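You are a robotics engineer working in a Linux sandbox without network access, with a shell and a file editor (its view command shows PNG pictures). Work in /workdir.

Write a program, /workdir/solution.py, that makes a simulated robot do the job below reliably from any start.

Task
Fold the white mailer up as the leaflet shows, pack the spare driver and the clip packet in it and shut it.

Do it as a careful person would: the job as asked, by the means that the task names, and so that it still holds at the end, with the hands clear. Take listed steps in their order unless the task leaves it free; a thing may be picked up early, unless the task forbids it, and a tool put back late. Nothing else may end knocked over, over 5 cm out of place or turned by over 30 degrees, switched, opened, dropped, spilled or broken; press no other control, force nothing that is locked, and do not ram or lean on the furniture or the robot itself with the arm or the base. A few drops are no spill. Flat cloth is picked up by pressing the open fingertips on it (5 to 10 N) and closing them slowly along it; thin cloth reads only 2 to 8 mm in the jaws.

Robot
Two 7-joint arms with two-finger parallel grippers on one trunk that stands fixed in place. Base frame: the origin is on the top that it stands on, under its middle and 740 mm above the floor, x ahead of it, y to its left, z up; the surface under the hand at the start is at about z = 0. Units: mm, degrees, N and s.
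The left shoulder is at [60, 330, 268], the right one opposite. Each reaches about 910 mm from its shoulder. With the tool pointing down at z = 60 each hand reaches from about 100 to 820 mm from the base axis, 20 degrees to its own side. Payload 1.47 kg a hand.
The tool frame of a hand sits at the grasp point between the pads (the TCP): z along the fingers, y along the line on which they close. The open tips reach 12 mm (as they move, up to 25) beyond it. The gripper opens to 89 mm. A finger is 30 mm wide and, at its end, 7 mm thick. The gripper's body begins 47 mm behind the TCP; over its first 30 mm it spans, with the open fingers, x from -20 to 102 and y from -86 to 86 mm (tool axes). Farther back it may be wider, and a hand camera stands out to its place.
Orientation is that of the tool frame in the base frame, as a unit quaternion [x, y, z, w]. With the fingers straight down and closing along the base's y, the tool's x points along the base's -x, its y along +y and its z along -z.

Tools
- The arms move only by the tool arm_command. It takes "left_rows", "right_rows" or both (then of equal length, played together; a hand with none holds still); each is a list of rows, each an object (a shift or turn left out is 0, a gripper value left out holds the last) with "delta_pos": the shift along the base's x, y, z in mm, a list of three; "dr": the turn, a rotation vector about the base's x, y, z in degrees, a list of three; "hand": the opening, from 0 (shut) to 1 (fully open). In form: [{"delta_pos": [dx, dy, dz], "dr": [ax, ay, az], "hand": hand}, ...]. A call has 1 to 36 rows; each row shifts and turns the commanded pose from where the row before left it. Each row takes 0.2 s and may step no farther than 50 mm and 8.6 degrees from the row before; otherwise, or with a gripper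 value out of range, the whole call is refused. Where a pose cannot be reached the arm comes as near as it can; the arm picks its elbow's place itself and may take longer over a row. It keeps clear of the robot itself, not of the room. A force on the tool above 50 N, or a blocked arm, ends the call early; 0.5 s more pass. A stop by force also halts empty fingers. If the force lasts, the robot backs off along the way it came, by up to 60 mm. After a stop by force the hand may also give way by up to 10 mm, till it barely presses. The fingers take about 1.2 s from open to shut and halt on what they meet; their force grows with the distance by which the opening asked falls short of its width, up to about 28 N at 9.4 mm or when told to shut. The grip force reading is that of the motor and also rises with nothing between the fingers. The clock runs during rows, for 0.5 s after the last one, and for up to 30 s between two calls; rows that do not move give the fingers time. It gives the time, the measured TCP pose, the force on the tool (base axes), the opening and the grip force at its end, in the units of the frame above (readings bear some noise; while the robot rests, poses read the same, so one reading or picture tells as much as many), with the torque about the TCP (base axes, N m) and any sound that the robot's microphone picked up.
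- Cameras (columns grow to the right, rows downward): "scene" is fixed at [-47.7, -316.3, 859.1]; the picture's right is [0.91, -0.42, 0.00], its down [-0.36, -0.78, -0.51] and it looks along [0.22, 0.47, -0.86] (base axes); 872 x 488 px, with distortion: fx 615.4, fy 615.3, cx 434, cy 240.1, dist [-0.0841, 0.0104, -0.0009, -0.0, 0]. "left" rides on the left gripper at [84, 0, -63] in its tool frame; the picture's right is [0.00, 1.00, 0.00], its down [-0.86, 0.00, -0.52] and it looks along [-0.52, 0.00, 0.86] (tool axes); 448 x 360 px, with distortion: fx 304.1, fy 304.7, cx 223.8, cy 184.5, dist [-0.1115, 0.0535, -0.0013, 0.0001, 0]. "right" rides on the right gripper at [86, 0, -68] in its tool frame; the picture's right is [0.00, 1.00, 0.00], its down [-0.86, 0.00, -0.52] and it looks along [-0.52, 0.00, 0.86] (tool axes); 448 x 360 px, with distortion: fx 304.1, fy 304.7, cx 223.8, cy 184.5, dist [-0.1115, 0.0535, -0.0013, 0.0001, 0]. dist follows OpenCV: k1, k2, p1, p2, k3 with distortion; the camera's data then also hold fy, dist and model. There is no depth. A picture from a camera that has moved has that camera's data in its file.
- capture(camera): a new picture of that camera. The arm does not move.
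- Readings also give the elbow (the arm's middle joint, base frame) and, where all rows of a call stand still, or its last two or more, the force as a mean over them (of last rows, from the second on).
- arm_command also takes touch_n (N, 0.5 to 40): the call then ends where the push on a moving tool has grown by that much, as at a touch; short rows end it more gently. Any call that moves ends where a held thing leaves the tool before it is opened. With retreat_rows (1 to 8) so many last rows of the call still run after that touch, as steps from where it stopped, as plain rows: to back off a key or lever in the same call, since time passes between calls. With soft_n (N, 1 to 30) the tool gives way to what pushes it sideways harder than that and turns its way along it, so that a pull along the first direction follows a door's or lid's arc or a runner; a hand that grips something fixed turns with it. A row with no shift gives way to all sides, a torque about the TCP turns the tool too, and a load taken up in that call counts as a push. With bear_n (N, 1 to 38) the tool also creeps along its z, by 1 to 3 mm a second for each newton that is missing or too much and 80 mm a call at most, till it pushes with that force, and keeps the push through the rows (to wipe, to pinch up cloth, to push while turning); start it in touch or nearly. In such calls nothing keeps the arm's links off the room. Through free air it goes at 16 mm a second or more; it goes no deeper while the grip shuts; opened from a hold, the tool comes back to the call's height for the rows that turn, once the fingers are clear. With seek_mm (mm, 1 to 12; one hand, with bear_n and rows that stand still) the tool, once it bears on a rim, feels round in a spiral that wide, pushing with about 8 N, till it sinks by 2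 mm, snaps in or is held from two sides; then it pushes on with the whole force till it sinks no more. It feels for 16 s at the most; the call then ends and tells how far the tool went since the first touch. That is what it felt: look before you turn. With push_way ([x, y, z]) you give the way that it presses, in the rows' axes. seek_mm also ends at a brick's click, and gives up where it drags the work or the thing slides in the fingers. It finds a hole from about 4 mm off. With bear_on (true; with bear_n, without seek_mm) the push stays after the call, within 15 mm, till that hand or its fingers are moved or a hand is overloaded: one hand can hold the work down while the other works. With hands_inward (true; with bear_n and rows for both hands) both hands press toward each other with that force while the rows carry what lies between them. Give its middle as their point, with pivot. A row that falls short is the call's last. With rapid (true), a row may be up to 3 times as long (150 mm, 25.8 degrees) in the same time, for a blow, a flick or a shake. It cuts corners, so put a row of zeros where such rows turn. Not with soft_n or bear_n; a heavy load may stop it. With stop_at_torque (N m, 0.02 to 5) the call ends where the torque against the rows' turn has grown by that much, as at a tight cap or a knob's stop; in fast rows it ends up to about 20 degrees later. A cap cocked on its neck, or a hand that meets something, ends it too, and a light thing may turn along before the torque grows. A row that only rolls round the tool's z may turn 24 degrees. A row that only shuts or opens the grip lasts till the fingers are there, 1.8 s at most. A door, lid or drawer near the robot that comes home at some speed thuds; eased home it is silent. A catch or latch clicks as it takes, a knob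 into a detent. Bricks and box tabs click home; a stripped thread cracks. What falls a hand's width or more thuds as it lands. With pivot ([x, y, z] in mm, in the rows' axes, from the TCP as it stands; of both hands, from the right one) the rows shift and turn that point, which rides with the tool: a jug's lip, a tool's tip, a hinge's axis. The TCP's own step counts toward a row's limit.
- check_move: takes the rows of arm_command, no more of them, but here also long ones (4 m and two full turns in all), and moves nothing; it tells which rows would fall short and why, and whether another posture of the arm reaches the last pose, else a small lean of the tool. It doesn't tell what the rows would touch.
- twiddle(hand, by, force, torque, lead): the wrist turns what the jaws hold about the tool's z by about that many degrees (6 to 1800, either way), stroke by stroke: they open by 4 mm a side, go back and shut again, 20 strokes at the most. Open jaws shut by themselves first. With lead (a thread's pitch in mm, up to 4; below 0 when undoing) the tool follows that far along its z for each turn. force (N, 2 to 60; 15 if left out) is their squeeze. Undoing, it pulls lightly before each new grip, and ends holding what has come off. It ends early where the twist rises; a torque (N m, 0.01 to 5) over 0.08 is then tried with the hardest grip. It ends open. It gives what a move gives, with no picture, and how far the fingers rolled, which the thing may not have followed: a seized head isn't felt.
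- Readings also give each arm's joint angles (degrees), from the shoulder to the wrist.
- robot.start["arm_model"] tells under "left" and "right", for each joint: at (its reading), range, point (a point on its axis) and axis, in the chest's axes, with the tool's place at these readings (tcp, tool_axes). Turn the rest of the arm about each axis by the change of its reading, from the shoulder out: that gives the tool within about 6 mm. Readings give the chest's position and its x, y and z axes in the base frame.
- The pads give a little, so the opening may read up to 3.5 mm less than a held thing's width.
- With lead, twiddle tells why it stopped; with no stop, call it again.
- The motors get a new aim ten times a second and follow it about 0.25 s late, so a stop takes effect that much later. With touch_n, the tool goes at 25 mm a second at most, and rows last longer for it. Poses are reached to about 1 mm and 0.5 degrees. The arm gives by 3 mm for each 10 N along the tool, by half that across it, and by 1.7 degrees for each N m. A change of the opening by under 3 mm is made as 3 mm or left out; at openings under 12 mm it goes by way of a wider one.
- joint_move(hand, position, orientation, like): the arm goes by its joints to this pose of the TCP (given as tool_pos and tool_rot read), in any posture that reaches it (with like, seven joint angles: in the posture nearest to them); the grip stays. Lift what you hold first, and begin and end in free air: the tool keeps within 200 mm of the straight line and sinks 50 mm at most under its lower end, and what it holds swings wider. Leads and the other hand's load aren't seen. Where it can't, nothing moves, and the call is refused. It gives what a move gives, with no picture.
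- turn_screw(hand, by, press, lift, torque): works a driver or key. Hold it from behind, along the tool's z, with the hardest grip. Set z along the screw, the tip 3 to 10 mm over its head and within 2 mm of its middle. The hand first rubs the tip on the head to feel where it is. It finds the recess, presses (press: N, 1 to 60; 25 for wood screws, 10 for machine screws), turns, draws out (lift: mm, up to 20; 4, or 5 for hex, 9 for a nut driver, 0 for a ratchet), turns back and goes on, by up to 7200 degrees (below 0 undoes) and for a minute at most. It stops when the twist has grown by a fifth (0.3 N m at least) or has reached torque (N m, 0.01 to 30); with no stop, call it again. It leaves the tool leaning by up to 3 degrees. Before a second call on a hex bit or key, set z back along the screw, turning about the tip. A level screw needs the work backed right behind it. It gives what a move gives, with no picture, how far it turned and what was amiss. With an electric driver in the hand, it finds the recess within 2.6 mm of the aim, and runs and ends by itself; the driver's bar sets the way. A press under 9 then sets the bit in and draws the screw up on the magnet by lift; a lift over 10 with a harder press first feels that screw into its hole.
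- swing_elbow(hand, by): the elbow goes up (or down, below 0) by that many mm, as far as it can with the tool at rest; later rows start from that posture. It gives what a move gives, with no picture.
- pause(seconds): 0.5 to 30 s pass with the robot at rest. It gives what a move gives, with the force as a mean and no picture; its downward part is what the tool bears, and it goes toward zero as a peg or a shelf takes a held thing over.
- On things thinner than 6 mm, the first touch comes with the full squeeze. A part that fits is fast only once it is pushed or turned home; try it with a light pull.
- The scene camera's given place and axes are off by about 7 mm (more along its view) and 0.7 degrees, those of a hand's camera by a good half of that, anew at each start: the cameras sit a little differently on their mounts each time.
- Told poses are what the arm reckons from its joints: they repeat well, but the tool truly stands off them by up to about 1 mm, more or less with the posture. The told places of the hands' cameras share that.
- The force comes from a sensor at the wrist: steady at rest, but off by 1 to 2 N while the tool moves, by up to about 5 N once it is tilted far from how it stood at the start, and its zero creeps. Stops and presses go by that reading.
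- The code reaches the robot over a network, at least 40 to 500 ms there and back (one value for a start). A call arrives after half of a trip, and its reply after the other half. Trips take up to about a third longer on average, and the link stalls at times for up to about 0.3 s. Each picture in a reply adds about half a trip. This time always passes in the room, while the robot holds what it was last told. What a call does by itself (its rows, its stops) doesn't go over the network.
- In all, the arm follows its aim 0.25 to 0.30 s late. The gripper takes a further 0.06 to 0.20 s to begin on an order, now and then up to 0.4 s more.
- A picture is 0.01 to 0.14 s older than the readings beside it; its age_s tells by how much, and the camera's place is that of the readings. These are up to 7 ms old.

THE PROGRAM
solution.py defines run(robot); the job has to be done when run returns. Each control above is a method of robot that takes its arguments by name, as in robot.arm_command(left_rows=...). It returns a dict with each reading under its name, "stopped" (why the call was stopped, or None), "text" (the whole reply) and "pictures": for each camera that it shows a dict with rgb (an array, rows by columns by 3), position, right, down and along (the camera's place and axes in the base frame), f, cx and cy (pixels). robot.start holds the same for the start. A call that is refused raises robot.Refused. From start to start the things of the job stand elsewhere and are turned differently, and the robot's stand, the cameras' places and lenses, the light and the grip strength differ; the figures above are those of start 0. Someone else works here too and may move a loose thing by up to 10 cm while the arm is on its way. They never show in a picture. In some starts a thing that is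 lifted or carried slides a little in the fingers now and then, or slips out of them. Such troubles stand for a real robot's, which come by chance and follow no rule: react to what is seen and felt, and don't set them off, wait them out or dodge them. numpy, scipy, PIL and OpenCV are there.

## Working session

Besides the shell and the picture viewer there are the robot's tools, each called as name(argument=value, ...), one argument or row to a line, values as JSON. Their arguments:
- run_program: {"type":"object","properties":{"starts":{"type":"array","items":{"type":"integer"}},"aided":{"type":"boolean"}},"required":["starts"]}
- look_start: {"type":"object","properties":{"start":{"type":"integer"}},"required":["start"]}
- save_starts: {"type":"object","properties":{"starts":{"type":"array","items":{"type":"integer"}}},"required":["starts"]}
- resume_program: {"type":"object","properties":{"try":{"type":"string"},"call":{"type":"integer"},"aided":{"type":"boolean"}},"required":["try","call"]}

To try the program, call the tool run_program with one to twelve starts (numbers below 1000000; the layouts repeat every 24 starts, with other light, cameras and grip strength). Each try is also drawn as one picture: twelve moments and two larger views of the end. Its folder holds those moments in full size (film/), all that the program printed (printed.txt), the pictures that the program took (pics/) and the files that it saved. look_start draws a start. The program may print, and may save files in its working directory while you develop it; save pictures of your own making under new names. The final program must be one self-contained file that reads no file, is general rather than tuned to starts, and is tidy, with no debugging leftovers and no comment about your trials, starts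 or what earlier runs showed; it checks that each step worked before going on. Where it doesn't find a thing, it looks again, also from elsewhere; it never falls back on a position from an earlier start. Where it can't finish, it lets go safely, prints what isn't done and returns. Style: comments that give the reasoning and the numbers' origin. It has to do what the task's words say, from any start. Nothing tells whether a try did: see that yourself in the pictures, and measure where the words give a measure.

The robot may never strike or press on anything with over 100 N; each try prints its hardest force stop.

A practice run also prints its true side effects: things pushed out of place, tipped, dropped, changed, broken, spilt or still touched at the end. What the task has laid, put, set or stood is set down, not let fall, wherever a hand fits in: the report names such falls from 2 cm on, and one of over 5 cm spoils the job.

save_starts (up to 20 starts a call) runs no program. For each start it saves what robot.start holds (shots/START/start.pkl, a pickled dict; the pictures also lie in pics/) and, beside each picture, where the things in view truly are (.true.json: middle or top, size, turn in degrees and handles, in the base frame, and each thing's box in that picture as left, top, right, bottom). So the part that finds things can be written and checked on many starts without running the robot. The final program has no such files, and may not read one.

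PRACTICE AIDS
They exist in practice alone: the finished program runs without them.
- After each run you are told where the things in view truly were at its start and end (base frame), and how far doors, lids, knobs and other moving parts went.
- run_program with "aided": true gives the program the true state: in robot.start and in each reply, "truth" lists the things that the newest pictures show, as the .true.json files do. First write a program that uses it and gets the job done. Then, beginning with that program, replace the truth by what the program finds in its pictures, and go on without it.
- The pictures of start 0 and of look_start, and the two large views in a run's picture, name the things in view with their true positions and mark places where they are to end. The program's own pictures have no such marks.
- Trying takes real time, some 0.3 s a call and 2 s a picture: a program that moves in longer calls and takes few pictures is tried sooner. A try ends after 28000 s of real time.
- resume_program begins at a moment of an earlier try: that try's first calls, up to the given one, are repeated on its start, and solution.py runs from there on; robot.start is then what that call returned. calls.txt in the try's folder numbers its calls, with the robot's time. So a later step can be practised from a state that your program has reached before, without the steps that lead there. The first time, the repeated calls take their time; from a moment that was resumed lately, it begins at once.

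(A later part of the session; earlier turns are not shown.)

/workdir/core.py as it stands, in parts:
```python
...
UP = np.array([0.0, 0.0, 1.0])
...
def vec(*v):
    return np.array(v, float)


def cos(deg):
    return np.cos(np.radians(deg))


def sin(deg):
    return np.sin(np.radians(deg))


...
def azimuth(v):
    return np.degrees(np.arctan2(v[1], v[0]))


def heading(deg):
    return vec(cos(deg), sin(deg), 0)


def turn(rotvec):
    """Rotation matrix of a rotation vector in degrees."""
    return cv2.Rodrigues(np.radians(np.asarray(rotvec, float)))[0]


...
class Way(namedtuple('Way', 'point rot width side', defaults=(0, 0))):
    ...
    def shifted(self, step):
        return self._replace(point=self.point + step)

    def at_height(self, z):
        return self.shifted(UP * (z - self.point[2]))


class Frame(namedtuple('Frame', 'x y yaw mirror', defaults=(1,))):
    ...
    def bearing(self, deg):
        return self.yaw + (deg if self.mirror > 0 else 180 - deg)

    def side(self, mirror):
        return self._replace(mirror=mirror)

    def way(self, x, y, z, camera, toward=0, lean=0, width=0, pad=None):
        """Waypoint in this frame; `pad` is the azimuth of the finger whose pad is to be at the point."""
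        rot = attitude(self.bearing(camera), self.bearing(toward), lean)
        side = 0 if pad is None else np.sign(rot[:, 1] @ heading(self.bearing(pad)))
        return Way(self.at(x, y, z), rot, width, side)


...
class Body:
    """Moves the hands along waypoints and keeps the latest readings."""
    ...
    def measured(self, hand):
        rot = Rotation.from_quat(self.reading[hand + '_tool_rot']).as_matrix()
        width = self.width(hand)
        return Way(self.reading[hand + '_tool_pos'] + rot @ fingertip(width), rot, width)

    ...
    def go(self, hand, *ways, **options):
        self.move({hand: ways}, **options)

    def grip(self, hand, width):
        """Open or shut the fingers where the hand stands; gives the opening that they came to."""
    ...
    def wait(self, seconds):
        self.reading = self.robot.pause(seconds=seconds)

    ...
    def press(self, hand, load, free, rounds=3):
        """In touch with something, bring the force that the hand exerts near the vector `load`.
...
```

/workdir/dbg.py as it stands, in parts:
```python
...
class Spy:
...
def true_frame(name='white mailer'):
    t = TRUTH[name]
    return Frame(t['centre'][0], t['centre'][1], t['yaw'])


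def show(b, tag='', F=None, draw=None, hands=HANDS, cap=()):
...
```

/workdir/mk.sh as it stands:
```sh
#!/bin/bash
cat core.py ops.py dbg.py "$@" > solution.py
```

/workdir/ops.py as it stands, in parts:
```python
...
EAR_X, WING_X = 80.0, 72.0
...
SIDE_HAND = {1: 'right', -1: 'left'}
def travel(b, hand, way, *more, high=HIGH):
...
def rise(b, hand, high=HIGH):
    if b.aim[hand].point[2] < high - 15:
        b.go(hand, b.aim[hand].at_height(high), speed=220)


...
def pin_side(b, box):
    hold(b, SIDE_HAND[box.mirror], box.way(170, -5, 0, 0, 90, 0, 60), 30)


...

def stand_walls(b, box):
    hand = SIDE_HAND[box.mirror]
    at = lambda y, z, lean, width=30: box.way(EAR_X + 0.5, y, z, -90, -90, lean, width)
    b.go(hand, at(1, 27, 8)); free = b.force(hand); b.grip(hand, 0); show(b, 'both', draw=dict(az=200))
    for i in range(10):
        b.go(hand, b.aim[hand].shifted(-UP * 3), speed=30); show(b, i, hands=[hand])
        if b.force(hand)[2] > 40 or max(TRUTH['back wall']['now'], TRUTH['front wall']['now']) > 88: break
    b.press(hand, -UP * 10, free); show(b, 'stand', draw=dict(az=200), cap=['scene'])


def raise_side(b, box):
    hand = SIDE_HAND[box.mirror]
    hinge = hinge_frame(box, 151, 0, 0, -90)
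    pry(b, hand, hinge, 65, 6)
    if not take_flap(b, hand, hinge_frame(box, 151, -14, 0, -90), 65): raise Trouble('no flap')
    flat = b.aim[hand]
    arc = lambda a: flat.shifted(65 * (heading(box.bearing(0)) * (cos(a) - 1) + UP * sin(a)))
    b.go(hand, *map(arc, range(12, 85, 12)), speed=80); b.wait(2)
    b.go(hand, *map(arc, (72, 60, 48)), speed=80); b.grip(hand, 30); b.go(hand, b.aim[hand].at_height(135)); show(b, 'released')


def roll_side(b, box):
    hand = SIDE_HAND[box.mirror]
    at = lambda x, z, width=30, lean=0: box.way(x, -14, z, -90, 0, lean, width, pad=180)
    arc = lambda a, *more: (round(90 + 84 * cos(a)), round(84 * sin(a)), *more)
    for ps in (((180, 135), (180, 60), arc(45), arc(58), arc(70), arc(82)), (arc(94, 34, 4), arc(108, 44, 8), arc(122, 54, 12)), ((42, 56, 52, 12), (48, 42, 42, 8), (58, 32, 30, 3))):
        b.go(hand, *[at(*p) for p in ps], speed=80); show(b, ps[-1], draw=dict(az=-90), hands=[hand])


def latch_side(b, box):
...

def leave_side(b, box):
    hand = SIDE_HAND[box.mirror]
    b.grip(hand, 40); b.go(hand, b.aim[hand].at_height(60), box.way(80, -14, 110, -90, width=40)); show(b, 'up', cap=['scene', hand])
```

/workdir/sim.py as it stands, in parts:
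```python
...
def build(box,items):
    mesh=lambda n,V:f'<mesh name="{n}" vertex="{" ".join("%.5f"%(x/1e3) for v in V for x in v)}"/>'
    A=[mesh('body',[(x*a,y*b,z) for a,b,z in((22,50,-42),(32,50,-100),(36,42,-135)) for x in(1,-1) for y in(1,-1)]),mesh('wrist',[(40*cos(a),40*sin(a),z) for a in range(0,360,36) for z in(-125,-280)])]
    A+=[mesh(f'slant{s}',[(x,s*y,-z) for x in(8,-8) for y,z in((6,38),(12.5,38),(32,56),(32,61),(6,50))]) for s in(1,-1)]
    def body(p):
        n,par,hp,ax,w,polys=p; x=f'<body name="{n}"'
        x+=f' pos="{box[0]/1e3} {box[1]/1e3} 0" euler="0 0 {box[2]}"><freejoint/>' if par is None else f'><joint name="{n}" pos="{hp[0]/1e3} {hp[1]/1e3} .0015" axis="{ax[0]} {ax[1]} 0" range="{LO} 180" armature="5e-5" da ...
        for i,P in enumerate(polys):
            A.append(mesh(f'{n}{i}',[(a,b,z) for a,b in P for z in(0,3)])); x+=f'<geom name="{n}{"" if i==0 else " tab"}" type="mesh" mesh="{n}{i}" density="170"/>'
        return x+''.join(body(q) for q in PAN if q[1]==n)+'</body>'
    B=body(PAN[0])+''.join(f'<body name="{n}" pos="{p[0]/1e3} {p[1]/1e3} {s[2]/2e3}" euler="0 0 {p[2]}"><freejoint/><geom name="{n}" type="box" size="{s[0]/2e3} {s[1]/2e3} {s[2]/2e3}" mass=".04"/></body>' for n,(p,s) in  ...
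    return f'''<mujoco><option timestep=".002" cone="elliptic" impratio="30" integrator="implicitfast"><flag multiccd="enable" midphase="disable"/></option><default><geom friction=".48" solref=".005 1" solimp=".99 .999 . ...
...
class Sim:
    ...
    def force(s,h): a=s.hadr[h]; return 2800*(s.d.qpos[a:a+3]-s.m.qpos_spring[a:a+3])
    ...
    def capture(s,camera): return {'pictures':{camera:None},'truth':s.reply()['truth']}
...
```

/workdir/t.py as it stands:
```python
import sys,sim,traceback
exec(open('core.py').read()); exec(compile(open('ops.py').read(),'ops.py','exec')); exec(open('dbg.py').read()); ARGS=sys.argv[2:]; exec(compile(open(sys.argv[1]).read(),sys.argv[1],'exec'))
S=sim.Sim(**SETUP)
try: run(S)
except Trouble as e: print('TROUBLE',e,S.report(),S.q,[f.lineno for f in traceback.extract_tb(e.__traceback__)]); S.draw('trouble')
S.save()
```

resume_program(
  try="028_start24",
  call=120,
  aided=true,
)

```text
start 24: the program ran to its end; ended at 377 s after 89 calls; force stops 0; side effects: none; picture: runs/032_start24/film.png
truly, at the start (base frame, mm): white mailer middle [70.0, 152.0, 2.0], turned -85.0 degrees; spare driver middle [203.0, 370.0, 11.0], turned -82.0 degrees; clip packet middle [217.0, -117.0, 9.0], turned -59.0 degrees; leaflet middle [486.0, 128.0, 133.0], turned -81.0 degrees; white mailer tuck flap middle [304.0, 173.0, 2.0], turned to -0.0 degrees (shut 90.0, open 0.0); white mailer right lid wing middle [237.0, 72.0, 2.0], turned to 0.0 degrees (shut 90.0, open 0.0); white mailer lid middle [229.0, 167.0, 2.0], turned to -0.0 degrees (shut 90.0, open 0.0)
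truly, at the end (base frame, mm): white mailer middle [307.0, 0.0, 2.0], turned -92.0 degrees; spare driver middle [203.0, 370.0, 11.0], turned -82.0 degrees; white mailer inside top [311.0, 0.0, 3.0], turned -92.0 degrees; white mailer right inner wall middle [304.0, -96.0, 70.0], turned to 72.1 degrees (shut 90.0, open 0.0); white mailer right lid wing middle [376.0, -97.0, 109.0], turned to -1.2 degrees (shut 90.0, open 0.0); white mailer right wall top middle [303.0, -124.0, 54.0], turned to 32.3 degrees (shut 90.0, open 0.0); white mailer right front ear middle [266.0, -81.0, 37.0], turned to 83.6 degrees (shut 90.0, open 0.0); white mailer right outer wall middle [303.0, -103.0, 26.0], turned to 50.4 degrees (shut 90.0, open 0.0); white mailer lid middle [379.0, -2.0, 110.0], turned to 0.0 degrees (shut 90.0, open 0.0); white mailer tuck flap middle [393.0, -3.0, 183.0], turned to 4.6 degrees (shut 90.0, open 0.0); white mailer front wall middle [249.0, 2.0, 31.0], turned to 72.6 degrees (shut 90.0, open 0.0); white mailer back wall middle [363.0, -2.0, 32.0], turned to 77.8 degrees (shut 90.0, open 0.0); white mailer left front ear middle [272.0, 83.0, 37.0], turned to 84.4 degrees (shut 90.0, open 0.0); white mailer left lid wing middle [383.0, 92.0, 109.0], turned to -1.3 degrees (shut 90.0, open 0.0); white mailer left back ear middle [344.0, 80.0, 35.0], turned to 85.9 degrees (shut 90.0, open 0.0); white mailer left outer wall middle [311.0, 115.0, 2.0], turned to 0.5 degrees (shut 90.0, open 0.0)
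truly, parts that move: white mailer tuck flap turns from 90 (shut) to 0 (open) degrees: -0 at the start, -0 to 4.8 on the way, 4.6 at the end; white mailer right lid wing turns from 90 (shut) to 0 (open) degrees: 0 at the start, -1.3 to 0 on the way, -1.2 at the end; white mailer lid turns from 90 (shut) to 0 (open) degrees: -0 at the start, -0 to 0.1 on the way, 0 at the end; white mailer left inner wall turns from 90 (shut) to 0 (open) degrees: 1 at the start, 0.6 to 1 on the way, 0.6 at the end; white mailer left wall top turns from 90 (shut) to 0 (open) degrees: -0.9 at the start, -0.9 to -0.6 on the way, -0.6 at the end; white mailer right wall top turns from 90 (shut) to 0 (open) degrees: -0.2 at the start, -1.6 to 59.3 on the way, 32.3 at the end; white mailer right inner wall turns from 90 (shut) to 0 (open) degrees: 0.3 at the start, 0.3 to 133.4 on the way, 72.1 at the end; white mailer right outer wall turns from 90 (shut) to 0 (open) degrees: 0.1 at the start, -0.5 to 93.3 on the way, 50.4 at the end
.2)w0 R(170 -6 2)f(1.2 -3.7 29.1)w64
back ear [#19 260s/65] box(303 1 -93) bw=79 riw=1 L(-151 -26 8)f(0.2 0.0 -0.4)w84 R(170 -5 2)f(1.4 -3.8 29.0)w64
more [#20 265s/78] box(304 1 -94) bw=63 llw=-2 L(-47 22 21)f(0.2 -0.1 -0.4)w0 R(170 -3 2)f(1.7 -4.3 30.6)w64
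ears [#23 272s/93] box(305 1 -94) bw=60 rwt=-1 L(-151 11 21)f(0.1 0.3 -0.3)w0 R(170 -4 2)f(1.8 -4.3 30.8)w64
drawn [#32 287s/127] box(305 1 -94) bw=87 lbe=90 L(-80 21 18)f(0.2 -0.7 0.7)w3 R(169 -4 2)f(0.2 -3.7 29.9)w64
open [#34 290s/133] box(305 1 -94) bw=79 lbe=86 L(-80 22 18)f(-0.6 -0.4 0.5)w30 R(169 -4 2)f(0.0 -3.5 29.8)w64
drawn [#37 295s/144] box(305 2 -93) fw=92 lfe=90 L(-80 -20 19)f(1.3 1.4 -0.1)w3 R(170 -6 2)f(-0.6 -3.4 29.3)w64
open [#39 297s/149] box(305 2 -93) fw=74 lfe=84 L(-80 -20 19)f(0.3 0.2 0.0)w30 R(170 -6 2)f(-0.5 -3.3 29.5)w64
   ! stopped in row 2 (right hand): the held thing left the tool; the commanded pose is now the measured one
pried 1.3 [#59 331s/213] box(305 2 -94) riw=48 rwt=11 L(-45 -0 5)f(-2.2 -1.2 20.1)w0 R(192 3 56)f(5.2 -2.0 5.7)w0
released [#68 349s/258] box(305 1 -94) riw=32 row=45? rwt=3 L(-46 -0 5)f(-1.1 -1.0 19.4)w0 R(129 -12 135)f(-0.1 -0.1 -0.5)w30
(102, 83) [#69 353s/268] box(305 1 -94) rfe=85 riw=38 row=77 rwt=5 R(117 -15 83)f(0.7 -0.4 0.4)w30
(45, 71, 54, 12) [#70 355s/273] box(305 1 -94) bw=78 fw=73 rbe=106 rfe=101 riw=71 row=93 rwt=15 R(71 -14 66)f(0.7 -0.2 1.9)w54
(58, 32, 30, 3) [#71 356s/277] box(305 1 -94) rbe=90 rfe=90 riw=133 row=90 R(72 -14 32)f(-1.4 -0.1 2.2)w30
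leant [#72 359s/284] box(307 0 -92) riw=124 rwt=46 L(-45 -0 5)f(0.8 1.2 17.8)w0 R(78 14 30)f(-3.4 -2.0 0.6)w16
0 [#73 360s/286] box(307 0 -92) riw=122 rwt=51 R(79 14 28)f(-0.0 -1.8 7.1)w14
1 [#74 361s/289] box(307 0 -92) riw=121 rwt=54 R(79 15 25)f(-1.2 -0.7 4.4)w13
   ! stopped in row 1 (right hand): the held thing left the tool; the commanded pose is now the measured one
2 [#76 363s/294] box(308 0 -92) riw=120 rwt=55 R(80 13 22)f(1.7 -1.3 5.5)w13
3 [#77 364s/295] box(308 0 -92) R(79 13 22)f(4.6 -2.1 13.5)w13
4 [#78 364s/297] box(308 0 -92) riw=119 R(79 13 21)f(6.8 -3.3 21.0)w13
5 [#79 365s/299] box(308 0 -92) rbe=91 rfe=91 riw=118 rwt=57 R(79 13 20)f(9.1 -6.1 30.9)w14
squeezed [#80 367s/303] box(308 0 -92) rbe=90 rfe=90 riw=120 rwt=59 L(-46 -2 5)f(-1.2 0.3 18.8)w0 R(81 13 20)f(9.2 -3.3 30.7)w10
up [#84 372s/315] box(308 0 -92) rbe=86 rfe=84 riw=72 row=51 rwt=32 L(-46 -2 5)f(-1.4 0.1 19.3)w0 R(80 -15 110)f(0.0 0.0 -0.3)w40
free [#88 377s/323] box(307 0 -92) R(80 -13 109)f(-0.2 0.1 -0.1)w40
```

```bash
cd /workdir && cat > e12.py <<'E'
SETUP=dict(k=0,box=(305,2,-93),items=[(203,370,0),(270,-450,0)],angles={'bw':(79,136),'fw':(74,124),'rbe':(87,150),'rfe':(84,147),'lbe':(87,150),'lfe':(84,147)})
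def run(robot):
    b=Body(Spy(robot)); b.robot.capture(camera='scene')
    if b.robot.sim: pin_side(b,true_frame()); travel(b,'left',true_frame().way(-80,-20,19,-90,width=30))
    stand_walls(b,true_frame().side(-1))
    raise_side(b,true_frame()); roll_side(b,true_frame()); latch_side(b,true_frame())
    leave_side(b,true_frame())
    b.grip('left',30); rise(b,'left'); b.wait(3); show(b,'free',cap=['scene'])
E
python3 t.py e12.py | cut -c1-200 | grep -v '^    ' | tail -n 22; ./mk.sh e12.py
```

```text
1 [#14 13s/1] box(305 2 -93) L(-80 1 26)f(0.6 -0.1 14.7)w3
2 [#15 13s/2] box(305 2 -93) L(-80 1 26)f(0.6 -0.4 20.9)w3
3 [#16 14s/2] box(305 2 -93) bw=81 fw=75 L(-80 1 24)f(0.7 -0.7 25.6)w3
4 [#17 15s/2] box(305 2 -93) bw=83 fw=77 L(-80 0 22)f(0.8 -1.9 27.9)w3
5 [#18 15s/2] box(305 2 -93) bw=87 fw=80 L(-80 0 18)f(0.9 -2.2 23.4)w3
6 [#19 16s/3] box(305 2 -93) bw=90 fw=84 L(-80 0 14)f(0.9 -2.8 23.0)w3
stand [#20 16s/3] box(305 2 -93) L(-80 -0 14)f(0.2 -0.4 11.5)w3 R(170 -5 2)f(-0.1 0.0 29.1)w60
pried -2.5 [#32 29s/5] box(305 5 -93) bw=92 fw=86 riw=44 rwt=17 L(-79 0 13)f(-5.1 -0.2 7.0)w3 R(190 0 55)f(1.9 0.0 1.0)w0
released [#41 44s/9] box(306 3 -93) bw=76 l=-3 riw=35 rlw=12 row=41 rwt=4 L(-80 -1 12)f(-1.9 -0.5 6.4)w3 R(131 -15 135)f(-0.0 -0.0 -0.0)w30
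(102, 83) [#42 48s/9] box(306 3 -93) rfe=86 riw=50 row=71 rwt=5 R(117 -14 83)f(0.9 0.0 0.7)w30
(45, 71, 54, 12) [#43 49s/10] box(306 3 -93) rbe=90 rfe=90 riw=80 row=90 rwt=11 R(72 -14 66)f(0.6 0.0 1.9)w54
(58, 32, 30, 3) [#44 51s/10] box(306 2 -93) riw=130 rwt=18 R(71 -14 32)f(-2.1 0.1 3.2)w30
leant [#45 53s/11] box(310 1 -90) lbe=91 riw=128 rwt=44 L(-80 0 12)f(2.4 2.7 5.2)w3 R(78 11 30)f(-3.3 -3.0 -0.1)w14
0 [#46 53s/11] box(310 1 -90) riw=126 rwt=48 R(79 11 28)f(-1.7 -2.3 3.8)w14
1 [#47 54s/11] box(310 2 -90) riw=124 rwt=51 R(80 11 26)f(-1.2 -1.0 5.2)w13
2 [#48 54s/12] box(310 2 -90) riw=123 rwt=53 R(80 11 24)f(-1.3 -0.8 9.4)w13
3 [#49 55s/12] box(310 2 -90) riw=121 rwt=54 R(80 11 24)f(-1.4 -1.0 16.6)w13
4 [#50 56s/12] box(310 2 -90) riw=119 rwt=56 R(80 11 23)f(-1.5 -1.2 23.8)w13
5 [#51 56s/12] box(310 2 -90) bw=77 riw=117 rwt=58 R(80 11 23)f(-1.4 -1.4 30.9)w13
squeezed [#52 57s/12] box(310 1 -91) riw=119 rwt=61 L(-80 -1 12)f(2.7 3.3 4.2)w3 R(79 12 22)f(0.8 -1.1 29.5)w9
up [#55 61s/13] box(306 2 -93) lbe=90 rbe=86 rfe=87 riw=75 row=54 rwt=34 L(-80 -1 11)f(0.1 0.8 3.4)w3 R(80 -9 110)f(-0.0 -0.0 -0.0)w40
free [#58 66s/13] box(306 2 -93) bw=76 fw=75 lfe=88 R(80 -9 110)f(0.0 -0.0 0.0)w40
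```

resume_program(
  try="032_start24",
  call=159,
  aided=true,
)

```text
start 24: the program ran to its end; ended at 375 s after 57 calls; force stops 0; side effects: none; picture: runs/033_start24/film.png
truly, at the start (base frame, mm): white mailer middle [70.0, 152.0, 2.0], turned -85.0 degrees; spare driver middle [203.0, 370.0, 11.0], turned -82.0 degrees; clip packet middle [217.0, -117.0, 9.0], turned -59.0 degrees; leaflet middle [486.0, 128.0, 133.0], turned -81.0 degrees; white mailer tuck flap middle [304.0, 173.0, 2.0], turned to -0.0 degrees (shut 90.0, open 0.0); white mailer right lid wing middle [237.0, 72.0, 2.0], turned to 0.0 degrees (shut 90.0, open 0.0); white mailer lid middle [229.0, 167.0, 2.0], turned to -0.0 degrees (shut 90.0, open 0.0)
truly, at the end (base frame, mm): white mailer middle [307.0, 1.0, 2.0], turned -93.0 degrees; spare driver middle [203.0, 370.0, 11.0], turned -82.0 degrees; white mailer inside top [311.0, 1.0, 3.0], turned -93.0 degrees; white mailer right inner wall middle [302.0, -93.0, 68.0], turned to 75.1 degrees (shut 90.0, open 0.0); white mailer right lid wing middle [374.0, -97.0, 109.0], turned to -1.5 degrees (shut 90.0, open 0.0); white mailer right wall top middle [301.0, -122.0, 54.0], turned to 33.5 degrees (shut 90.0, open 0.0); white mailer right front ear middle [266.0, -80.0, 36.0], turned to 83.7 degrees (shut 90.0, open 0.0); white mailer right outer wall middle [302.0, -102.0, 26.0], turned to 51.5 degrees (shut 90.0, open 0.0); white mailer lid middle [378.0, -2.0, 110.0], turned to -1.2 degrees (shut 90.0, open 0.0); white mailer tuck flap middle [392.0, -3.0, 183.0], turned to 4.5 degrees (shut 90.0, open 0.0); white mailer front wall middle [249.0, 4.0, 31.0], turned to 74.1 degrees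 (shut 90.0, open 0.0); white mailer back wall middle [362.0, -2.0, 33.0], turned to 78.7 degrees (shut 90.0, open 0.0); white mailer left lid wing middle [383.0, 93.0, 109.0], turned to -1.3 degrees (shut 90.0, open 0.0); white mailer left front ear middle [274.0, 84.0, 36.0], turned to 84.6 degrees (shut 90.0, open 0.0); white mailer left back ear middle [344.0, 81.0, 35.0], turned to 86.0 degrees (shut 90.0, open 0.0); white mailer left outer wall middle [312.0, 116.0, 2.0], turned to 0.7 degrees (shut 90.0, open 0.0)
truly, parts that move: white mailer tuck flap turns from 90 (shut) to 0 (open) degrees: -0 at the start, -0 to 4.8 on the way, 4.5 at the end; white mailer right lid wing turns from 90 (shut) to 0 (open) degrees: 0 at the start, -3.9 to 0 on the way, -1.5 at the end; white mailer lid turns from 90 (shut) to 0 (open) degrees: -0 at the start, -4.7 to 0.1 on the way, -1.2 at the end; white mailer left inner wall turns from 90 (shut) to 0 (open) degrees: 1 at the start, 0.6 to 1 on the way, 0.6 at the end; white mailer left wall top turns from 90 (shut) to 0 (open) degrees: -0.9 at the start, -0.9 to -0.6 on the way, -0.6 at the end; white mailer right wall top turns from 90 (shut) to 0 (open) degrees: -0.2 at the start, -1.9 to 61.5 on the way, 33.5 at the end; white mailer right inner wall turns from 90 (shut) to 0 (open) degrees: 0.3 at the start, 0.3 to 138.2 on the way, 75.1 at the end; white mailer right outer wall turns from 90 (shut) to 0 (open) degrees: 0.1 at the start, -0.8 to 90.5 on the way, 51.5 at the end
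64
0 [#4 301s/133] box(305 2 -93) lfe=90 L(-80 1 27)f(-0.7 -2.3 6.9)w3
1 [#5 302s/134] box(305 2 -93) lfe=91 L(-79 1 27)f(-0.5 -6.2 14.4)w3
2 [#6 302s/136] box(305 2 -94) lfe=92 L(-78 -0 26)f(-0.9 -8.0 19.9)w3
3 [#7 303s/138] box(305 2 -94) bw=79 fw=76 lfe=93 L(-77 1 25)f(-1.0 -6.5 21.3)w3
4 [#8 304s/140] box(305 2 -94) bw=83 fw=81 lfe=91 L(-78 1 21)f(-1.7 -4.1 18.4)w3
5 [#9 305s/141] box(305 2 -94) bw=87 fw=86 L(-79 2 16)f(-2.1 -2.1 16.2)w3
6 [#10 306s/143] box(305 2 -94) bw=91 fw=90 L(-79 2 13)f(-1.1 -2.1 14.9)w3
stand [#13 308s/148] box(305 2 -94) lfe=90 L(-79 2 13)f(0.9 -0.9 9.6)w3 R(170 -3 2)f(-0.7 -3.4 29.3)w64
   ! stopped in row 2 (right hand): the held thing left the tool; the commanded pose is now the measured one
pried 1.3 [#24 326s/188] box(306 3 -93) lbe=91 riw=46 rwt=12 tf=5? L(-79 2 13)f(-2.3 0.3 10.3)w3 R(192 -5 56)f(4.6 -2.3 5.0)w0
released [#33 344s/228] box(306 2 -93) bw=92 fw=92 rbe=88? rfe=87 riw=32 row=42 rwt=3 L(-79 2 12)f(-0.6 1.6 8.0)w3 R(130 -18 136)f(-0.2 -0.0 0.0)w30
(102, 83) [#34 348s/236] box(306 2 -93) rbe=89 rfe=89 riw=40 rlw=-3 row=77 rwt=5 R(117 -14 84)f(1.1 0.3 0.3)w30
(45, 71, 54, 12) [#35 350s/240] box(306 2 -93) l=-5 riw=65 row=87 rwt=11 R(72 -14 66)f(0.9 0.3 2.3)w56
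(58, 32, 30, 3) [#36 352s/244] box(306 2 -93) l=-2 rbe=90 rfe=90 riw=138 row=90 rwt=16 R(70 -13 37)f(-0.6 -2.7 13.8)w34
leant [#37 354s/250] box(317 1 -86) lfe=88 riw=130 rwt=39 L(-80 2 12)f(1.9 4.0 7.1)w4 R(73 -4 36)f(-6.4 -7.1 12.0)w37
0 [#38 355s/252] box(317 1 -86) riw=128 rwt=43 R(73 -4 35)f(-3.9 -8.0 20.5)w36
1 [#39 356s/254] box(317 1 -86) riw=126 rwt=46 R(73 -3 34)f(-2.2 -6.8 24.8)w37
2 [#40 357s/256] box(317 1 -86) riw=125 rwt=49 R(73 -2 32)f(-3.6 -3.7 24.8)w39
3 [#41 358s/258] box(317 1 -86) riw=124 rwt=52 R(73 -0 28)f(-4.1 -0.0 24.1)w40
4 [#42 358s/260] box(317 1 -86) riw=123 rlw=-2 rwt=55 R(72 1 26)f(-4.7 1.2 22.9)w42
5 [#43 359s/262] box(317 1 -86) riw=122 rwt=57 R(72 2 22)f(-5.1 3.4 22.1)w43
6 [#44 360s/264] box(316 -1 -88) lbe=90 riw=120 rwt=59 R(71 3 17)f(-6.7 1.9 18.7)w44
7 [#45 361s/266] box(315 -1 -88) riw=119 rwt=60 R(71 5 16)f(-3.0 1.1 24.7)w44
8 [#46 362s/268] box(315 -1 -88) R(71 4 16)f(-1.0 1.5 32.1)w44
squeezed [#47 362s/270] box(315 -1 -88) L(-81 2 12)f(3.4 3.2 6.5)w4 R(71 4 16)f(-0.6 -1.5 34.4)w44
up [#51 368s/285] box(307 0 -92) lfe=89 rbe=87 rfe=87 riw=75 row=52 rwt=34 L(-81 2 12)f(0.9 0.5 7.5)w3 R(84 -4 110)f(-0.4 0.1 0.0)w40
free [#56 375s/295] box(307 1 -93) bw=79 fw=74 lbe=86 lfe=85 rfe=84 R(85 -2 110)f(-0.1 -0.1 -0.1)w40
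```

```bash
cd /workdir && python3 - <<'E'
import cv2,glob,numpy as np
fs=sorted(glob.glob('runs/033*/pics/*scene.png')); print(fs); print(sorted(glob.glob('runs/033*/film/*')))
I=[cv2.resize(cv2.imread(f)[150:400,470:780],None,fx=2,fy=2,interpolation=cv2.INTER_CUBIC) for f in fs[1:3]]
cv2.imwrite('pics/m.png',np.hstack(I))
E
```

```text
['runs/033_start24/pics/200_scene.png', 'runs/033_start24/pics/213_scene.png', 'runs/033_start24/pics/250_scene.png', 'runs/033_start24/pics/254_scene.png', 'runs/033_start24/pics/259_scene.png']
['runs/033_start24/film/00_226s.png', 'runs/033_start24/film/01_238s.png', 'runs/033_start24/film/02_265s.png', 'runs/033_start24/film/03_281s.png', 'runs/033_start24/film/04_296s.png', 'runs/033_start24/film/05_297s.png', 'runs/033_start24/film/06_325s.png', 'runs/033_start24/film/07_343s.png', 'runs/033_start24/film/08_362s.png', 'runs/033_start24/film/09_362s.png', 'runs/033_start24/film/10_375s.png', 'runs/033_start24/film/11_375s.png']
```

View /workdir/pics/m.png

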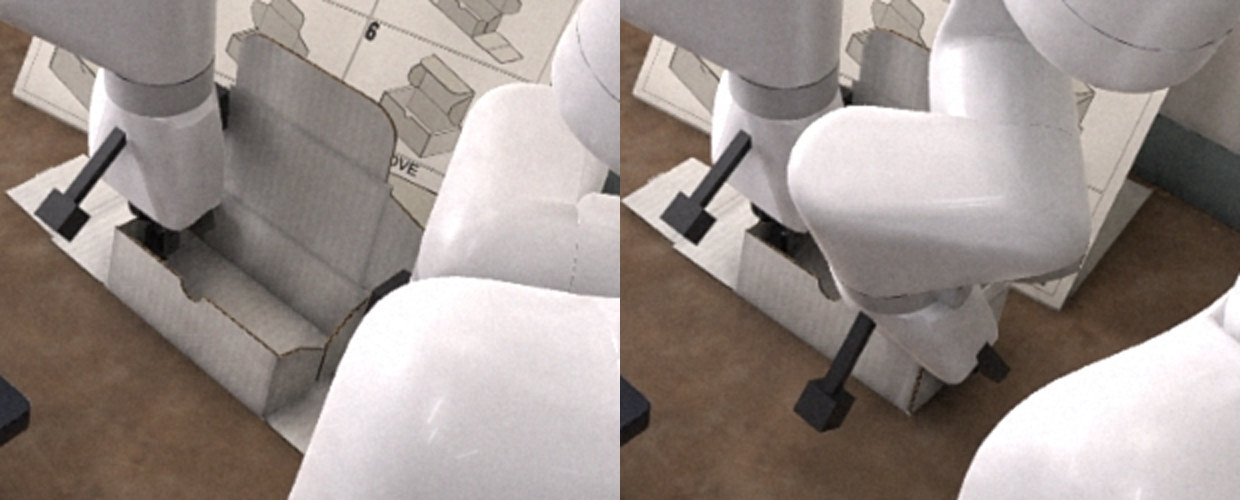

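```bash
cd /workdir && python3 - <<'E'
s=open('ops.py').read()
i=s.index('def stand_walls'); j=s.index('def raise_side')
s=s[:i]+'''def stand_walls(b, box):
    hand = SIDE_HAND[box.mirror]
    b.go(hand, box.way(EAR_X + 0.5, 1, 27, -90, -90, 8, 30)); free = b.force(hand); b.grip(hand, 0); show(b, 'both', draw=dict(az=200))
    goal = b.measured(hand).point[2] - 11.8
    for i in range(14):
        left = b.measured(hand).point[2] - goal
        if left < 0.7: break
        cross = (b.force(hand) - free) * vec(1, 1, 0) / 8
        b.go(hand, b.aim[hand].shifted(cross - UP * min(3, left * 0.6)), speed=30); show(b, i, hands=[hand])
    b.press(hand, -UP * 5, free); show(b, 'stand', draw=dict(az=200))


'''+s[j:]
i=s.index('def roll_side'); j=s.index('def leave_side')
s=s[:i]+'''def side_way(box, x, y, z, width, out, forward, pad):
    return box.way(x, y, z, -90, azimuth((out, -forward)), np.hypot(out, forward), width, pad)


def roll_side(b, box):
    hand = SIDE_HAND[box.mirror]
    def at(x, z, width=30, out=0, forward=18, pad=180):
        way = box.way(x, 22, z, -90, -90, forward, width, pad)
        return way._replace(rot=turn(heading(box.bearing(0) + 90) * out) @ way.rot)
    arc = lambda a, *more: (round(90 + 84 * cos(a)), round(4 + 84 * sin(a)), *more)
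    for ps in (((180, 135), (180, 60), arc(45), arc(58), arc(70), arc(82)), (arc(94, 34, 4), arc(108, 44, 8), arc(122, 54, 12)), ((42, 61, 52, 10, 22), (47, 48, 40, 4, 28)), ((86, 38, 32, 0, 30, 0), (85.5, 33, 22, 0, 30, 0), (85.5, 28, 11, 0, 30, 0))):
        b.go(hand, *[at(*p) for p in ps], speed=80); show(b, ps[-1], draw=dict(az=-90), hands=[hand])


def latch_side(b, box):
    hand = SIDE_HAND[box.mirror]
    for i in range(12):
        cross = b.force(hand) * vec(1, 1, 0) / 8
        b.go(hand, b.aim[hand].shifted(cross - UP * 3)); show(b, i, hands=[hand])
        if b.force(hand)[2] > 33 or 'click' in b.reading['text']: break
    b.grip(hand, 0); show(b, 'squeezed', cap=['scene'])
    b.go(hand, b.aim[hand].at_height(b.measured(hand).point[2]))


'''+s[j:]
open('ops.py','w').write(s)
s=open('sim.py').read()
s=s.replace("((22,50,-42)","((25,50,-47)")
open('sim.py','w').write(s)
E
python3 t.py e12.py | cut -c1-170 | tail -n 42 | sed -n '1,22p;35,42p'; ./mk.sh e12.py
```

```text
6 [#19 16s/3] box(305 2 -93) bw=89 fw=81 L(-80 -0 16)f(0.2 -2.4 24.2)w3
       R.finger~riw:30
7 [#20 16s/3] box(305 2 -93) bw=90 fw=82 L(-80 -1 15)f(0.1 -2.2 22.4)w3
       R.finger~riw:29
stand [#22 18s/3] box(305 2 -93) L(-80 -1 15)f(0.0 -0.1 5.6)w3 R(170 -5 2)f(-0.0 -0.0 29.1)w60
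       R.finger~riw:29
pried -3.3 [#35 31s/6] box(305 5 -93) bw=91 riw=42 rwt=16 L(-79 -1 14)f(-6.1 -0.1 3.8)w3 R(190 0 56)f(3.7 0.1 3.8)w0
       R.finger~riw:16 R.finger~riwt:10 R.finger~t:4
released [#44 46s/10] box(305 3 -93) fw=83 riw=36 row=43 rwt=3 L(-79 -1 14)f(-1.0 0.1 2.9)w3 R(130 -14 135)f(0.0 -0.0 -0.0)w30
       R.finger~riwt:4
(102, 87) [#45 50s/11] box(305 2 -93) rbe=89 rfe=86 riw=48 row=73 rwt=4 R(116 22 87)f(0.8 0.1 0.4)w30
       R.finger~riw:1.1 R.rib~riw:0.8 R.slant~riwt:1.5
(45, 75, 54, 12) [#46 51s/12] box(305 3 -93) rfe=89 riw=83 row=89 rwt=11 R(72 22 70)f(0.3 0.1 1.7)w54
       R.finger~riw:3 riw~rlw:1.5 rlw~rwt:6
(47, 48, 40, 4, 28) [#47 52s/12] box(305 3 -93) riw=119 row=88 rwt=13 R(67 22 47)f(0.2 0.2 1.7)w40
       R.finger~riw:2 R.pad~riw:2 R.pad~row:3 riw~rlw:1.4 rlw~rwt:6 !right sing=13
(85.5, 28, 11, 0, 30, 0) [#48 54s/13] box(305 2 -93) l=-7 rbe=90 riw=134 rlw=3 row=90 rwt=36 R(78 22 31)f(-3.9 0.8 9.2)w15
       rbe~riw:29 rbe~row:21 rfe~riw:120 rfe~row:47 riw~rlw:0.7 rlw~rwt:58
0 [#49 54s/13] box(305 2 -93) riw=130 rlw=2 rwt=43 R(78 22 29)f(-0.8 0.4 10.9)w13
       R.pad~riw:13 R.pad~row:9 rbe~riw:37 rbe~row:19 rfe~riw:63 rfe~row:27 rlw~rwt:52
1 [#50 55s/13] box(305 2 -93) riw=127 rwt=48 R(79 22 25)f(0.7 0.4 7.1)w13
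       R.pad~riw:8 R.pad~row:7 rbe~riw:33 rbe~row:16 rfe~riw:32 rfe~row:14 rlw~rwt:36
8 [#57 59s/14] box(305 2 -93) R(79 21 15)f(0.9 -0.8 39.4)w12
       R.body~rwt:36 R.pad~riw:0.8 R.pad~row:6 bw~riw:1.1 bw~rwt:98 rfe~row:0.9 rfe~rwt:30
squeezed [#58 60s/14] box(305 2 -93) riw=93 rwt=88 L(-80 -1 14)f(0.5 -0.3 2.2)w3 R(79 21 14)f(1.8 -0.6 38.6)w9
       R.body~rwt:52 bw~riw:2 bw~rwt:126 rbe~riw:6 rbe~row:0.6 rfe~riw:5 rfe~row:1.1 rfe~rwt:31
up [#61 63s/15] box(305 2 -93) riw=90 row=89 rwt=86 L(-80 -1 14)f(-0.6 0.2 1.9)w3 R(80 -14 110)f(-0.0 -0.0 -0.0)w40
       R.body~rwt:42 bw~riw:6 bw~rwt:121 rbe~riw:12 rbe~row:0.7 rfe~riw:6 rfe~row:1.4 rfe~rwt:28
free [#64 69s/16] box(305 2 -93) fw=84 lbe=88 lfe=87 R(80 -14 110)f(0.0 -0.0 0.0)w40
       bw~riw:0.8 bw~rwt:53 rbe~riw:3 rfe~riw:5 rfe~row:1.5 rfe~rwt:16
```

resume_program(
  try="032_start24",
  call=159,
  aided=true,
)

```text
start 24: the program ran to its end; ended at 372 s after 55 calls; force stops 0; side effects: none; picture: runs/034_start24/film.png
truly, at the start (base frame, mm): white mailer middle [70.0, 152.0, 2.0], turned -85.0 degrees; spare driver middle [203.0, 370.0, 11.0], turned -82.0 degrees; clip packet middle [217.0, -117.0, 9.0], turned -59.0 degrees; leaflet middle [486.0, 128.0, 133.0], turned -81.0 degrees; white mailer tuck flap middle [304.0, 173.0, 2.0], turned to -0.0 degrees (shut 90.0, open 0.0); white mailer right lid wing middle [237.0, 72.0, 2.0], turned to 0.0 degrees (shut 90.0, open 0.0); white mailer lid middle [229.0, 167.0, 2.0], turned to -0.0 degrees (shut 90.0, open 0.0)
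truly, at the end (base frame, mm): white mailer middle [304.0, 3.0, 2.0], turned -93.0 degrees; spare driver middle [203.0, 370.0, 11.0], turned -82.0 degrees; white mailer inside top [308.0, 2.0, 3.0], turned -93.0 degrees; white mailer right lid wing middle [349.0, -95.0, 112.0], turned to -1.2 degrees (shut 90.0, open 0.0); white mailer right wall top middle [300.0, -78.0, 65.0], turned to 82.4 degrees (shut 90.0, open 0.0); white mailer right inner wall middle [300.0, -74.0, 35.0], turned to 96.9 degrees (shut 90.0, open 0.0); white mailer right outer wall middle [300.0, -81.0, 33.0], turned to 89.6 degrees (shut 90.0, open 0.0); white mailer right front ear middle [272.0, -76.0, 32.0], turned to 89.4 degrees (shut 90.0, open 0.0); white mailer lid middle [354.0, 0.0, 112.0], turned to 0.0 degrees (shut 90.0, open 0.0); white mailer tuck flap middle [352.0, 0.0, 187.0], turned to 4.6 degrees (shut 90.0, open 0.0); white mailer front wall middle [254.0, 5.0, 33.0], turned to 88.3 degrees (shut 90.0, open 0.0); white mailer back wall middle [353.0, 0.0, 33.0], turned to 89.8 degrees (shut 90.0, open 0.0); white mailer left lid wing middle [359.0, 95.0, 112.0], turned to -1.3 degrees (shut 90.0, open 0.0); white mailer left front ear middle [280.0, 86.0, 32.0], turned to 84.6 degrees (shut 90.0, open 0.0); white mailer left back ear middle [336.0, 82.0, 32.0], turned to 86.1 degrees (shut 90.0, open 0.0); white mailer left outer wall middle [310.0, 117.0, 2.0], turned to 0.8 degrees (shut 90.0, open 0.0)
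truly, parts that move: white mailer tuck flap turns from 90 (shut) to 0 (open) degrees: -0 at the start, -0 to 4.6 on the way, 4.6 at the end; white mailer right lid wing turns from 90 (shut) to 0 (open) degrees: 0 at the start, -1.3 to 0 on the way, -1.2 at the end; white mailer lid turns from 90 (shut) to 0 (open) degrees: -0 at the start, -0 to -0 on the way, 0 at the end; white mailer left front ear turns from 90 (shut) to 0 (open) degrees: 84.5 at the start, 84.5 to 92.6 on the way, 84.6 at the end; white mailer right inner wall turns from 90 (shut) to 0 (open) degrees: 1 at the start, 0.5 to 128.7 on the way, 96.9 at the end; white mailer right wall top turns from 90 (shut) to 0 (open) degrees: -0.9 at the start, -0.9 to 83.4 on the way, 82.4 at the end; white mailer left back ear turns from 90 (shut) to 0 (open) degrees: 86 at the start, 86 to 92.5 on the way, 86.1 at the end; white mailer left outer wall turns from 90 (shut) to 0 (open) degrees: 0.3 at the start, 0.2 to 0.9 on the way, 0.8 at the end
both [#3 300s/9] box(305 2 -93) bw=78 fw=74 lbe=88 lfe=88 llw=-1 rbe=86 rfe=84 riw=1 rlw=-1? L(-81 1 27)f(0.3 -0.1 -0.1)w3 R(170 -6 2)f(-0.6 -3.4 29.4)w64
0 [#4 301s/12] box(305 2 -93) lbe=89 lfe=89 L(-80 1 27)f(-0.7 -2.2 6.8)w3
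1 [#5 302s/13] box(305 2 -93) lbe=90 lfe=90 L(-79 1 27)f(-0.4 -4.5 13.5)w3
2 [#6 302s/15] box(305 2 -93) lbe=92 lfe=92 L(-78 1 27)f(-0.7 -5.1 19.2)w3
3 [#7 303s/17] box(305 2 -94) bw=79 fw=76 L(-77 1 25)f(-0.8 -4.9 21.7)w3
4 [#8 304s/20] box(305 2 -94) bw=83 fw=81 L(-78 1 22)f(-1.7 -2.1 19.7)w3
5 [#9 305s/22] box(305 2 -94) bw=87 fw=86 lbe=91 lfe=91 L(-79 1 17)f(-1.6 -0.6 15.8)w3
6 [#10 306s/24] box(305 2 -94) L(-78 1 17)f(-2.4 -0.2 17.4)w3
7 [#11 306s/26] box(305 2 -94) bw=89 fw=87 L(-79 1 16)f(-0.9 -0.4 16.6)w3
stand [#14 309s/32] box(305 2 -93) L(-79 2 16)f(-0.5 -0.5 8.1)w3 R(170 -6 2)f(-0.7 -3.3 29.3)w64
   ! stopped in row 2 (right hand): the held thing left the tool; the commanded pose is now the measured one
pried 0.8 [#24 327s/79] box(305 4 -93) riw=42 rwt=16 tf=5? L(-79 2 16)f(-2.7 0.4 7.3)w3 R(193 -0 56)f(5.3 -1.0 5.7)w0
released [#33 345s/131] box(305 2 -93) bw=90 riw=29 row=45? rwt=6 L(-80 1 15)f(-0.3 1.0 6.5)w3 R(130 -14 135)f(0.0 -0.1 -0.1)w30
(102, 87) [#34 349s/141] box(305 2 -93) rbe=88 rfe=88 riw=36 row=76 rwt=8 R(117 22 87)f(0.4 0.2 0.7)w30
(45, 75, 54, 12) [#35 351s/146] box(305 2 -93) rbe=90 rfe=90 riw=72 row=90 rwt=19 R(71 22 70)f(0.7 -0.3 1.9)w54
(47, 48, 40, 4, 28) [#36 352s/151] box(305 2 -93) riw=114 row=88 rwt=17 R(67 23 47)f(0.0 -0.4 1.2)w40
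(85.5, 28, 11, 0, 30, 0) [#37 353s/156] box(305 2 -93) riw=129 row=90 rwt=42 R(78 22 31)f(-2.2 -0.3 5.7)w15
0 [#38 354s/158] box(305 2 -93) riw=124 rwt=50 R(79 22 29)f(1.5 -1.4 9.6)w13
1 [#39 355s/161] box(305 2 -93) riw=123 rwt=53 R(79 22 24)f(0.2 0.1 6.6)w12
2 [#40 356s/164] box(305 2 -93) riw=122 rwt=54 R(79 22 21)f(0.1 -0.6 7.4)w12
3 [#41 357s/168] box(305 2 -93) riw=121 rwt=58 R(80 21 20)f(3.6 -1.9 17.3)w10
4 [#42 358s/170] box(305 2 -93) riw=120 rwt=59 R(80 21 20)f(6.1 -4.4 25.0)w10
5 [#43 359s/172] box(305 2 -93) riw=114 rwt=66 R(80 21 19)f(6.7 -4.3 31.7)w10
   ! heard: click
6 [#44 359s/174] box(305 2 -93) riw=99 rwt=82 R(80 21 17)f(6.5 -4.3 35.7)w10
squeezed [#45 360s/177] box(305 2 -93) fw=88 riw=97 row=90 rwt=83 L(-80 1 15)f(-0.2 -0.4 5.4)w3 R(80 21 17)f(7.6 -3.8 37.9)w10
up [#49 365s/190] box(304 2 -93) L(-80 2 15)f(-0.3 -0.3 5.2)w3 R(80 -13 110)f(-0.1 0.1 -0.1)w40
free [#54 372s/201] box(304 3 -93) lbe=86 lfe=85 R(81 -13 110)f(0.0 0.0 -0.1)w40
```

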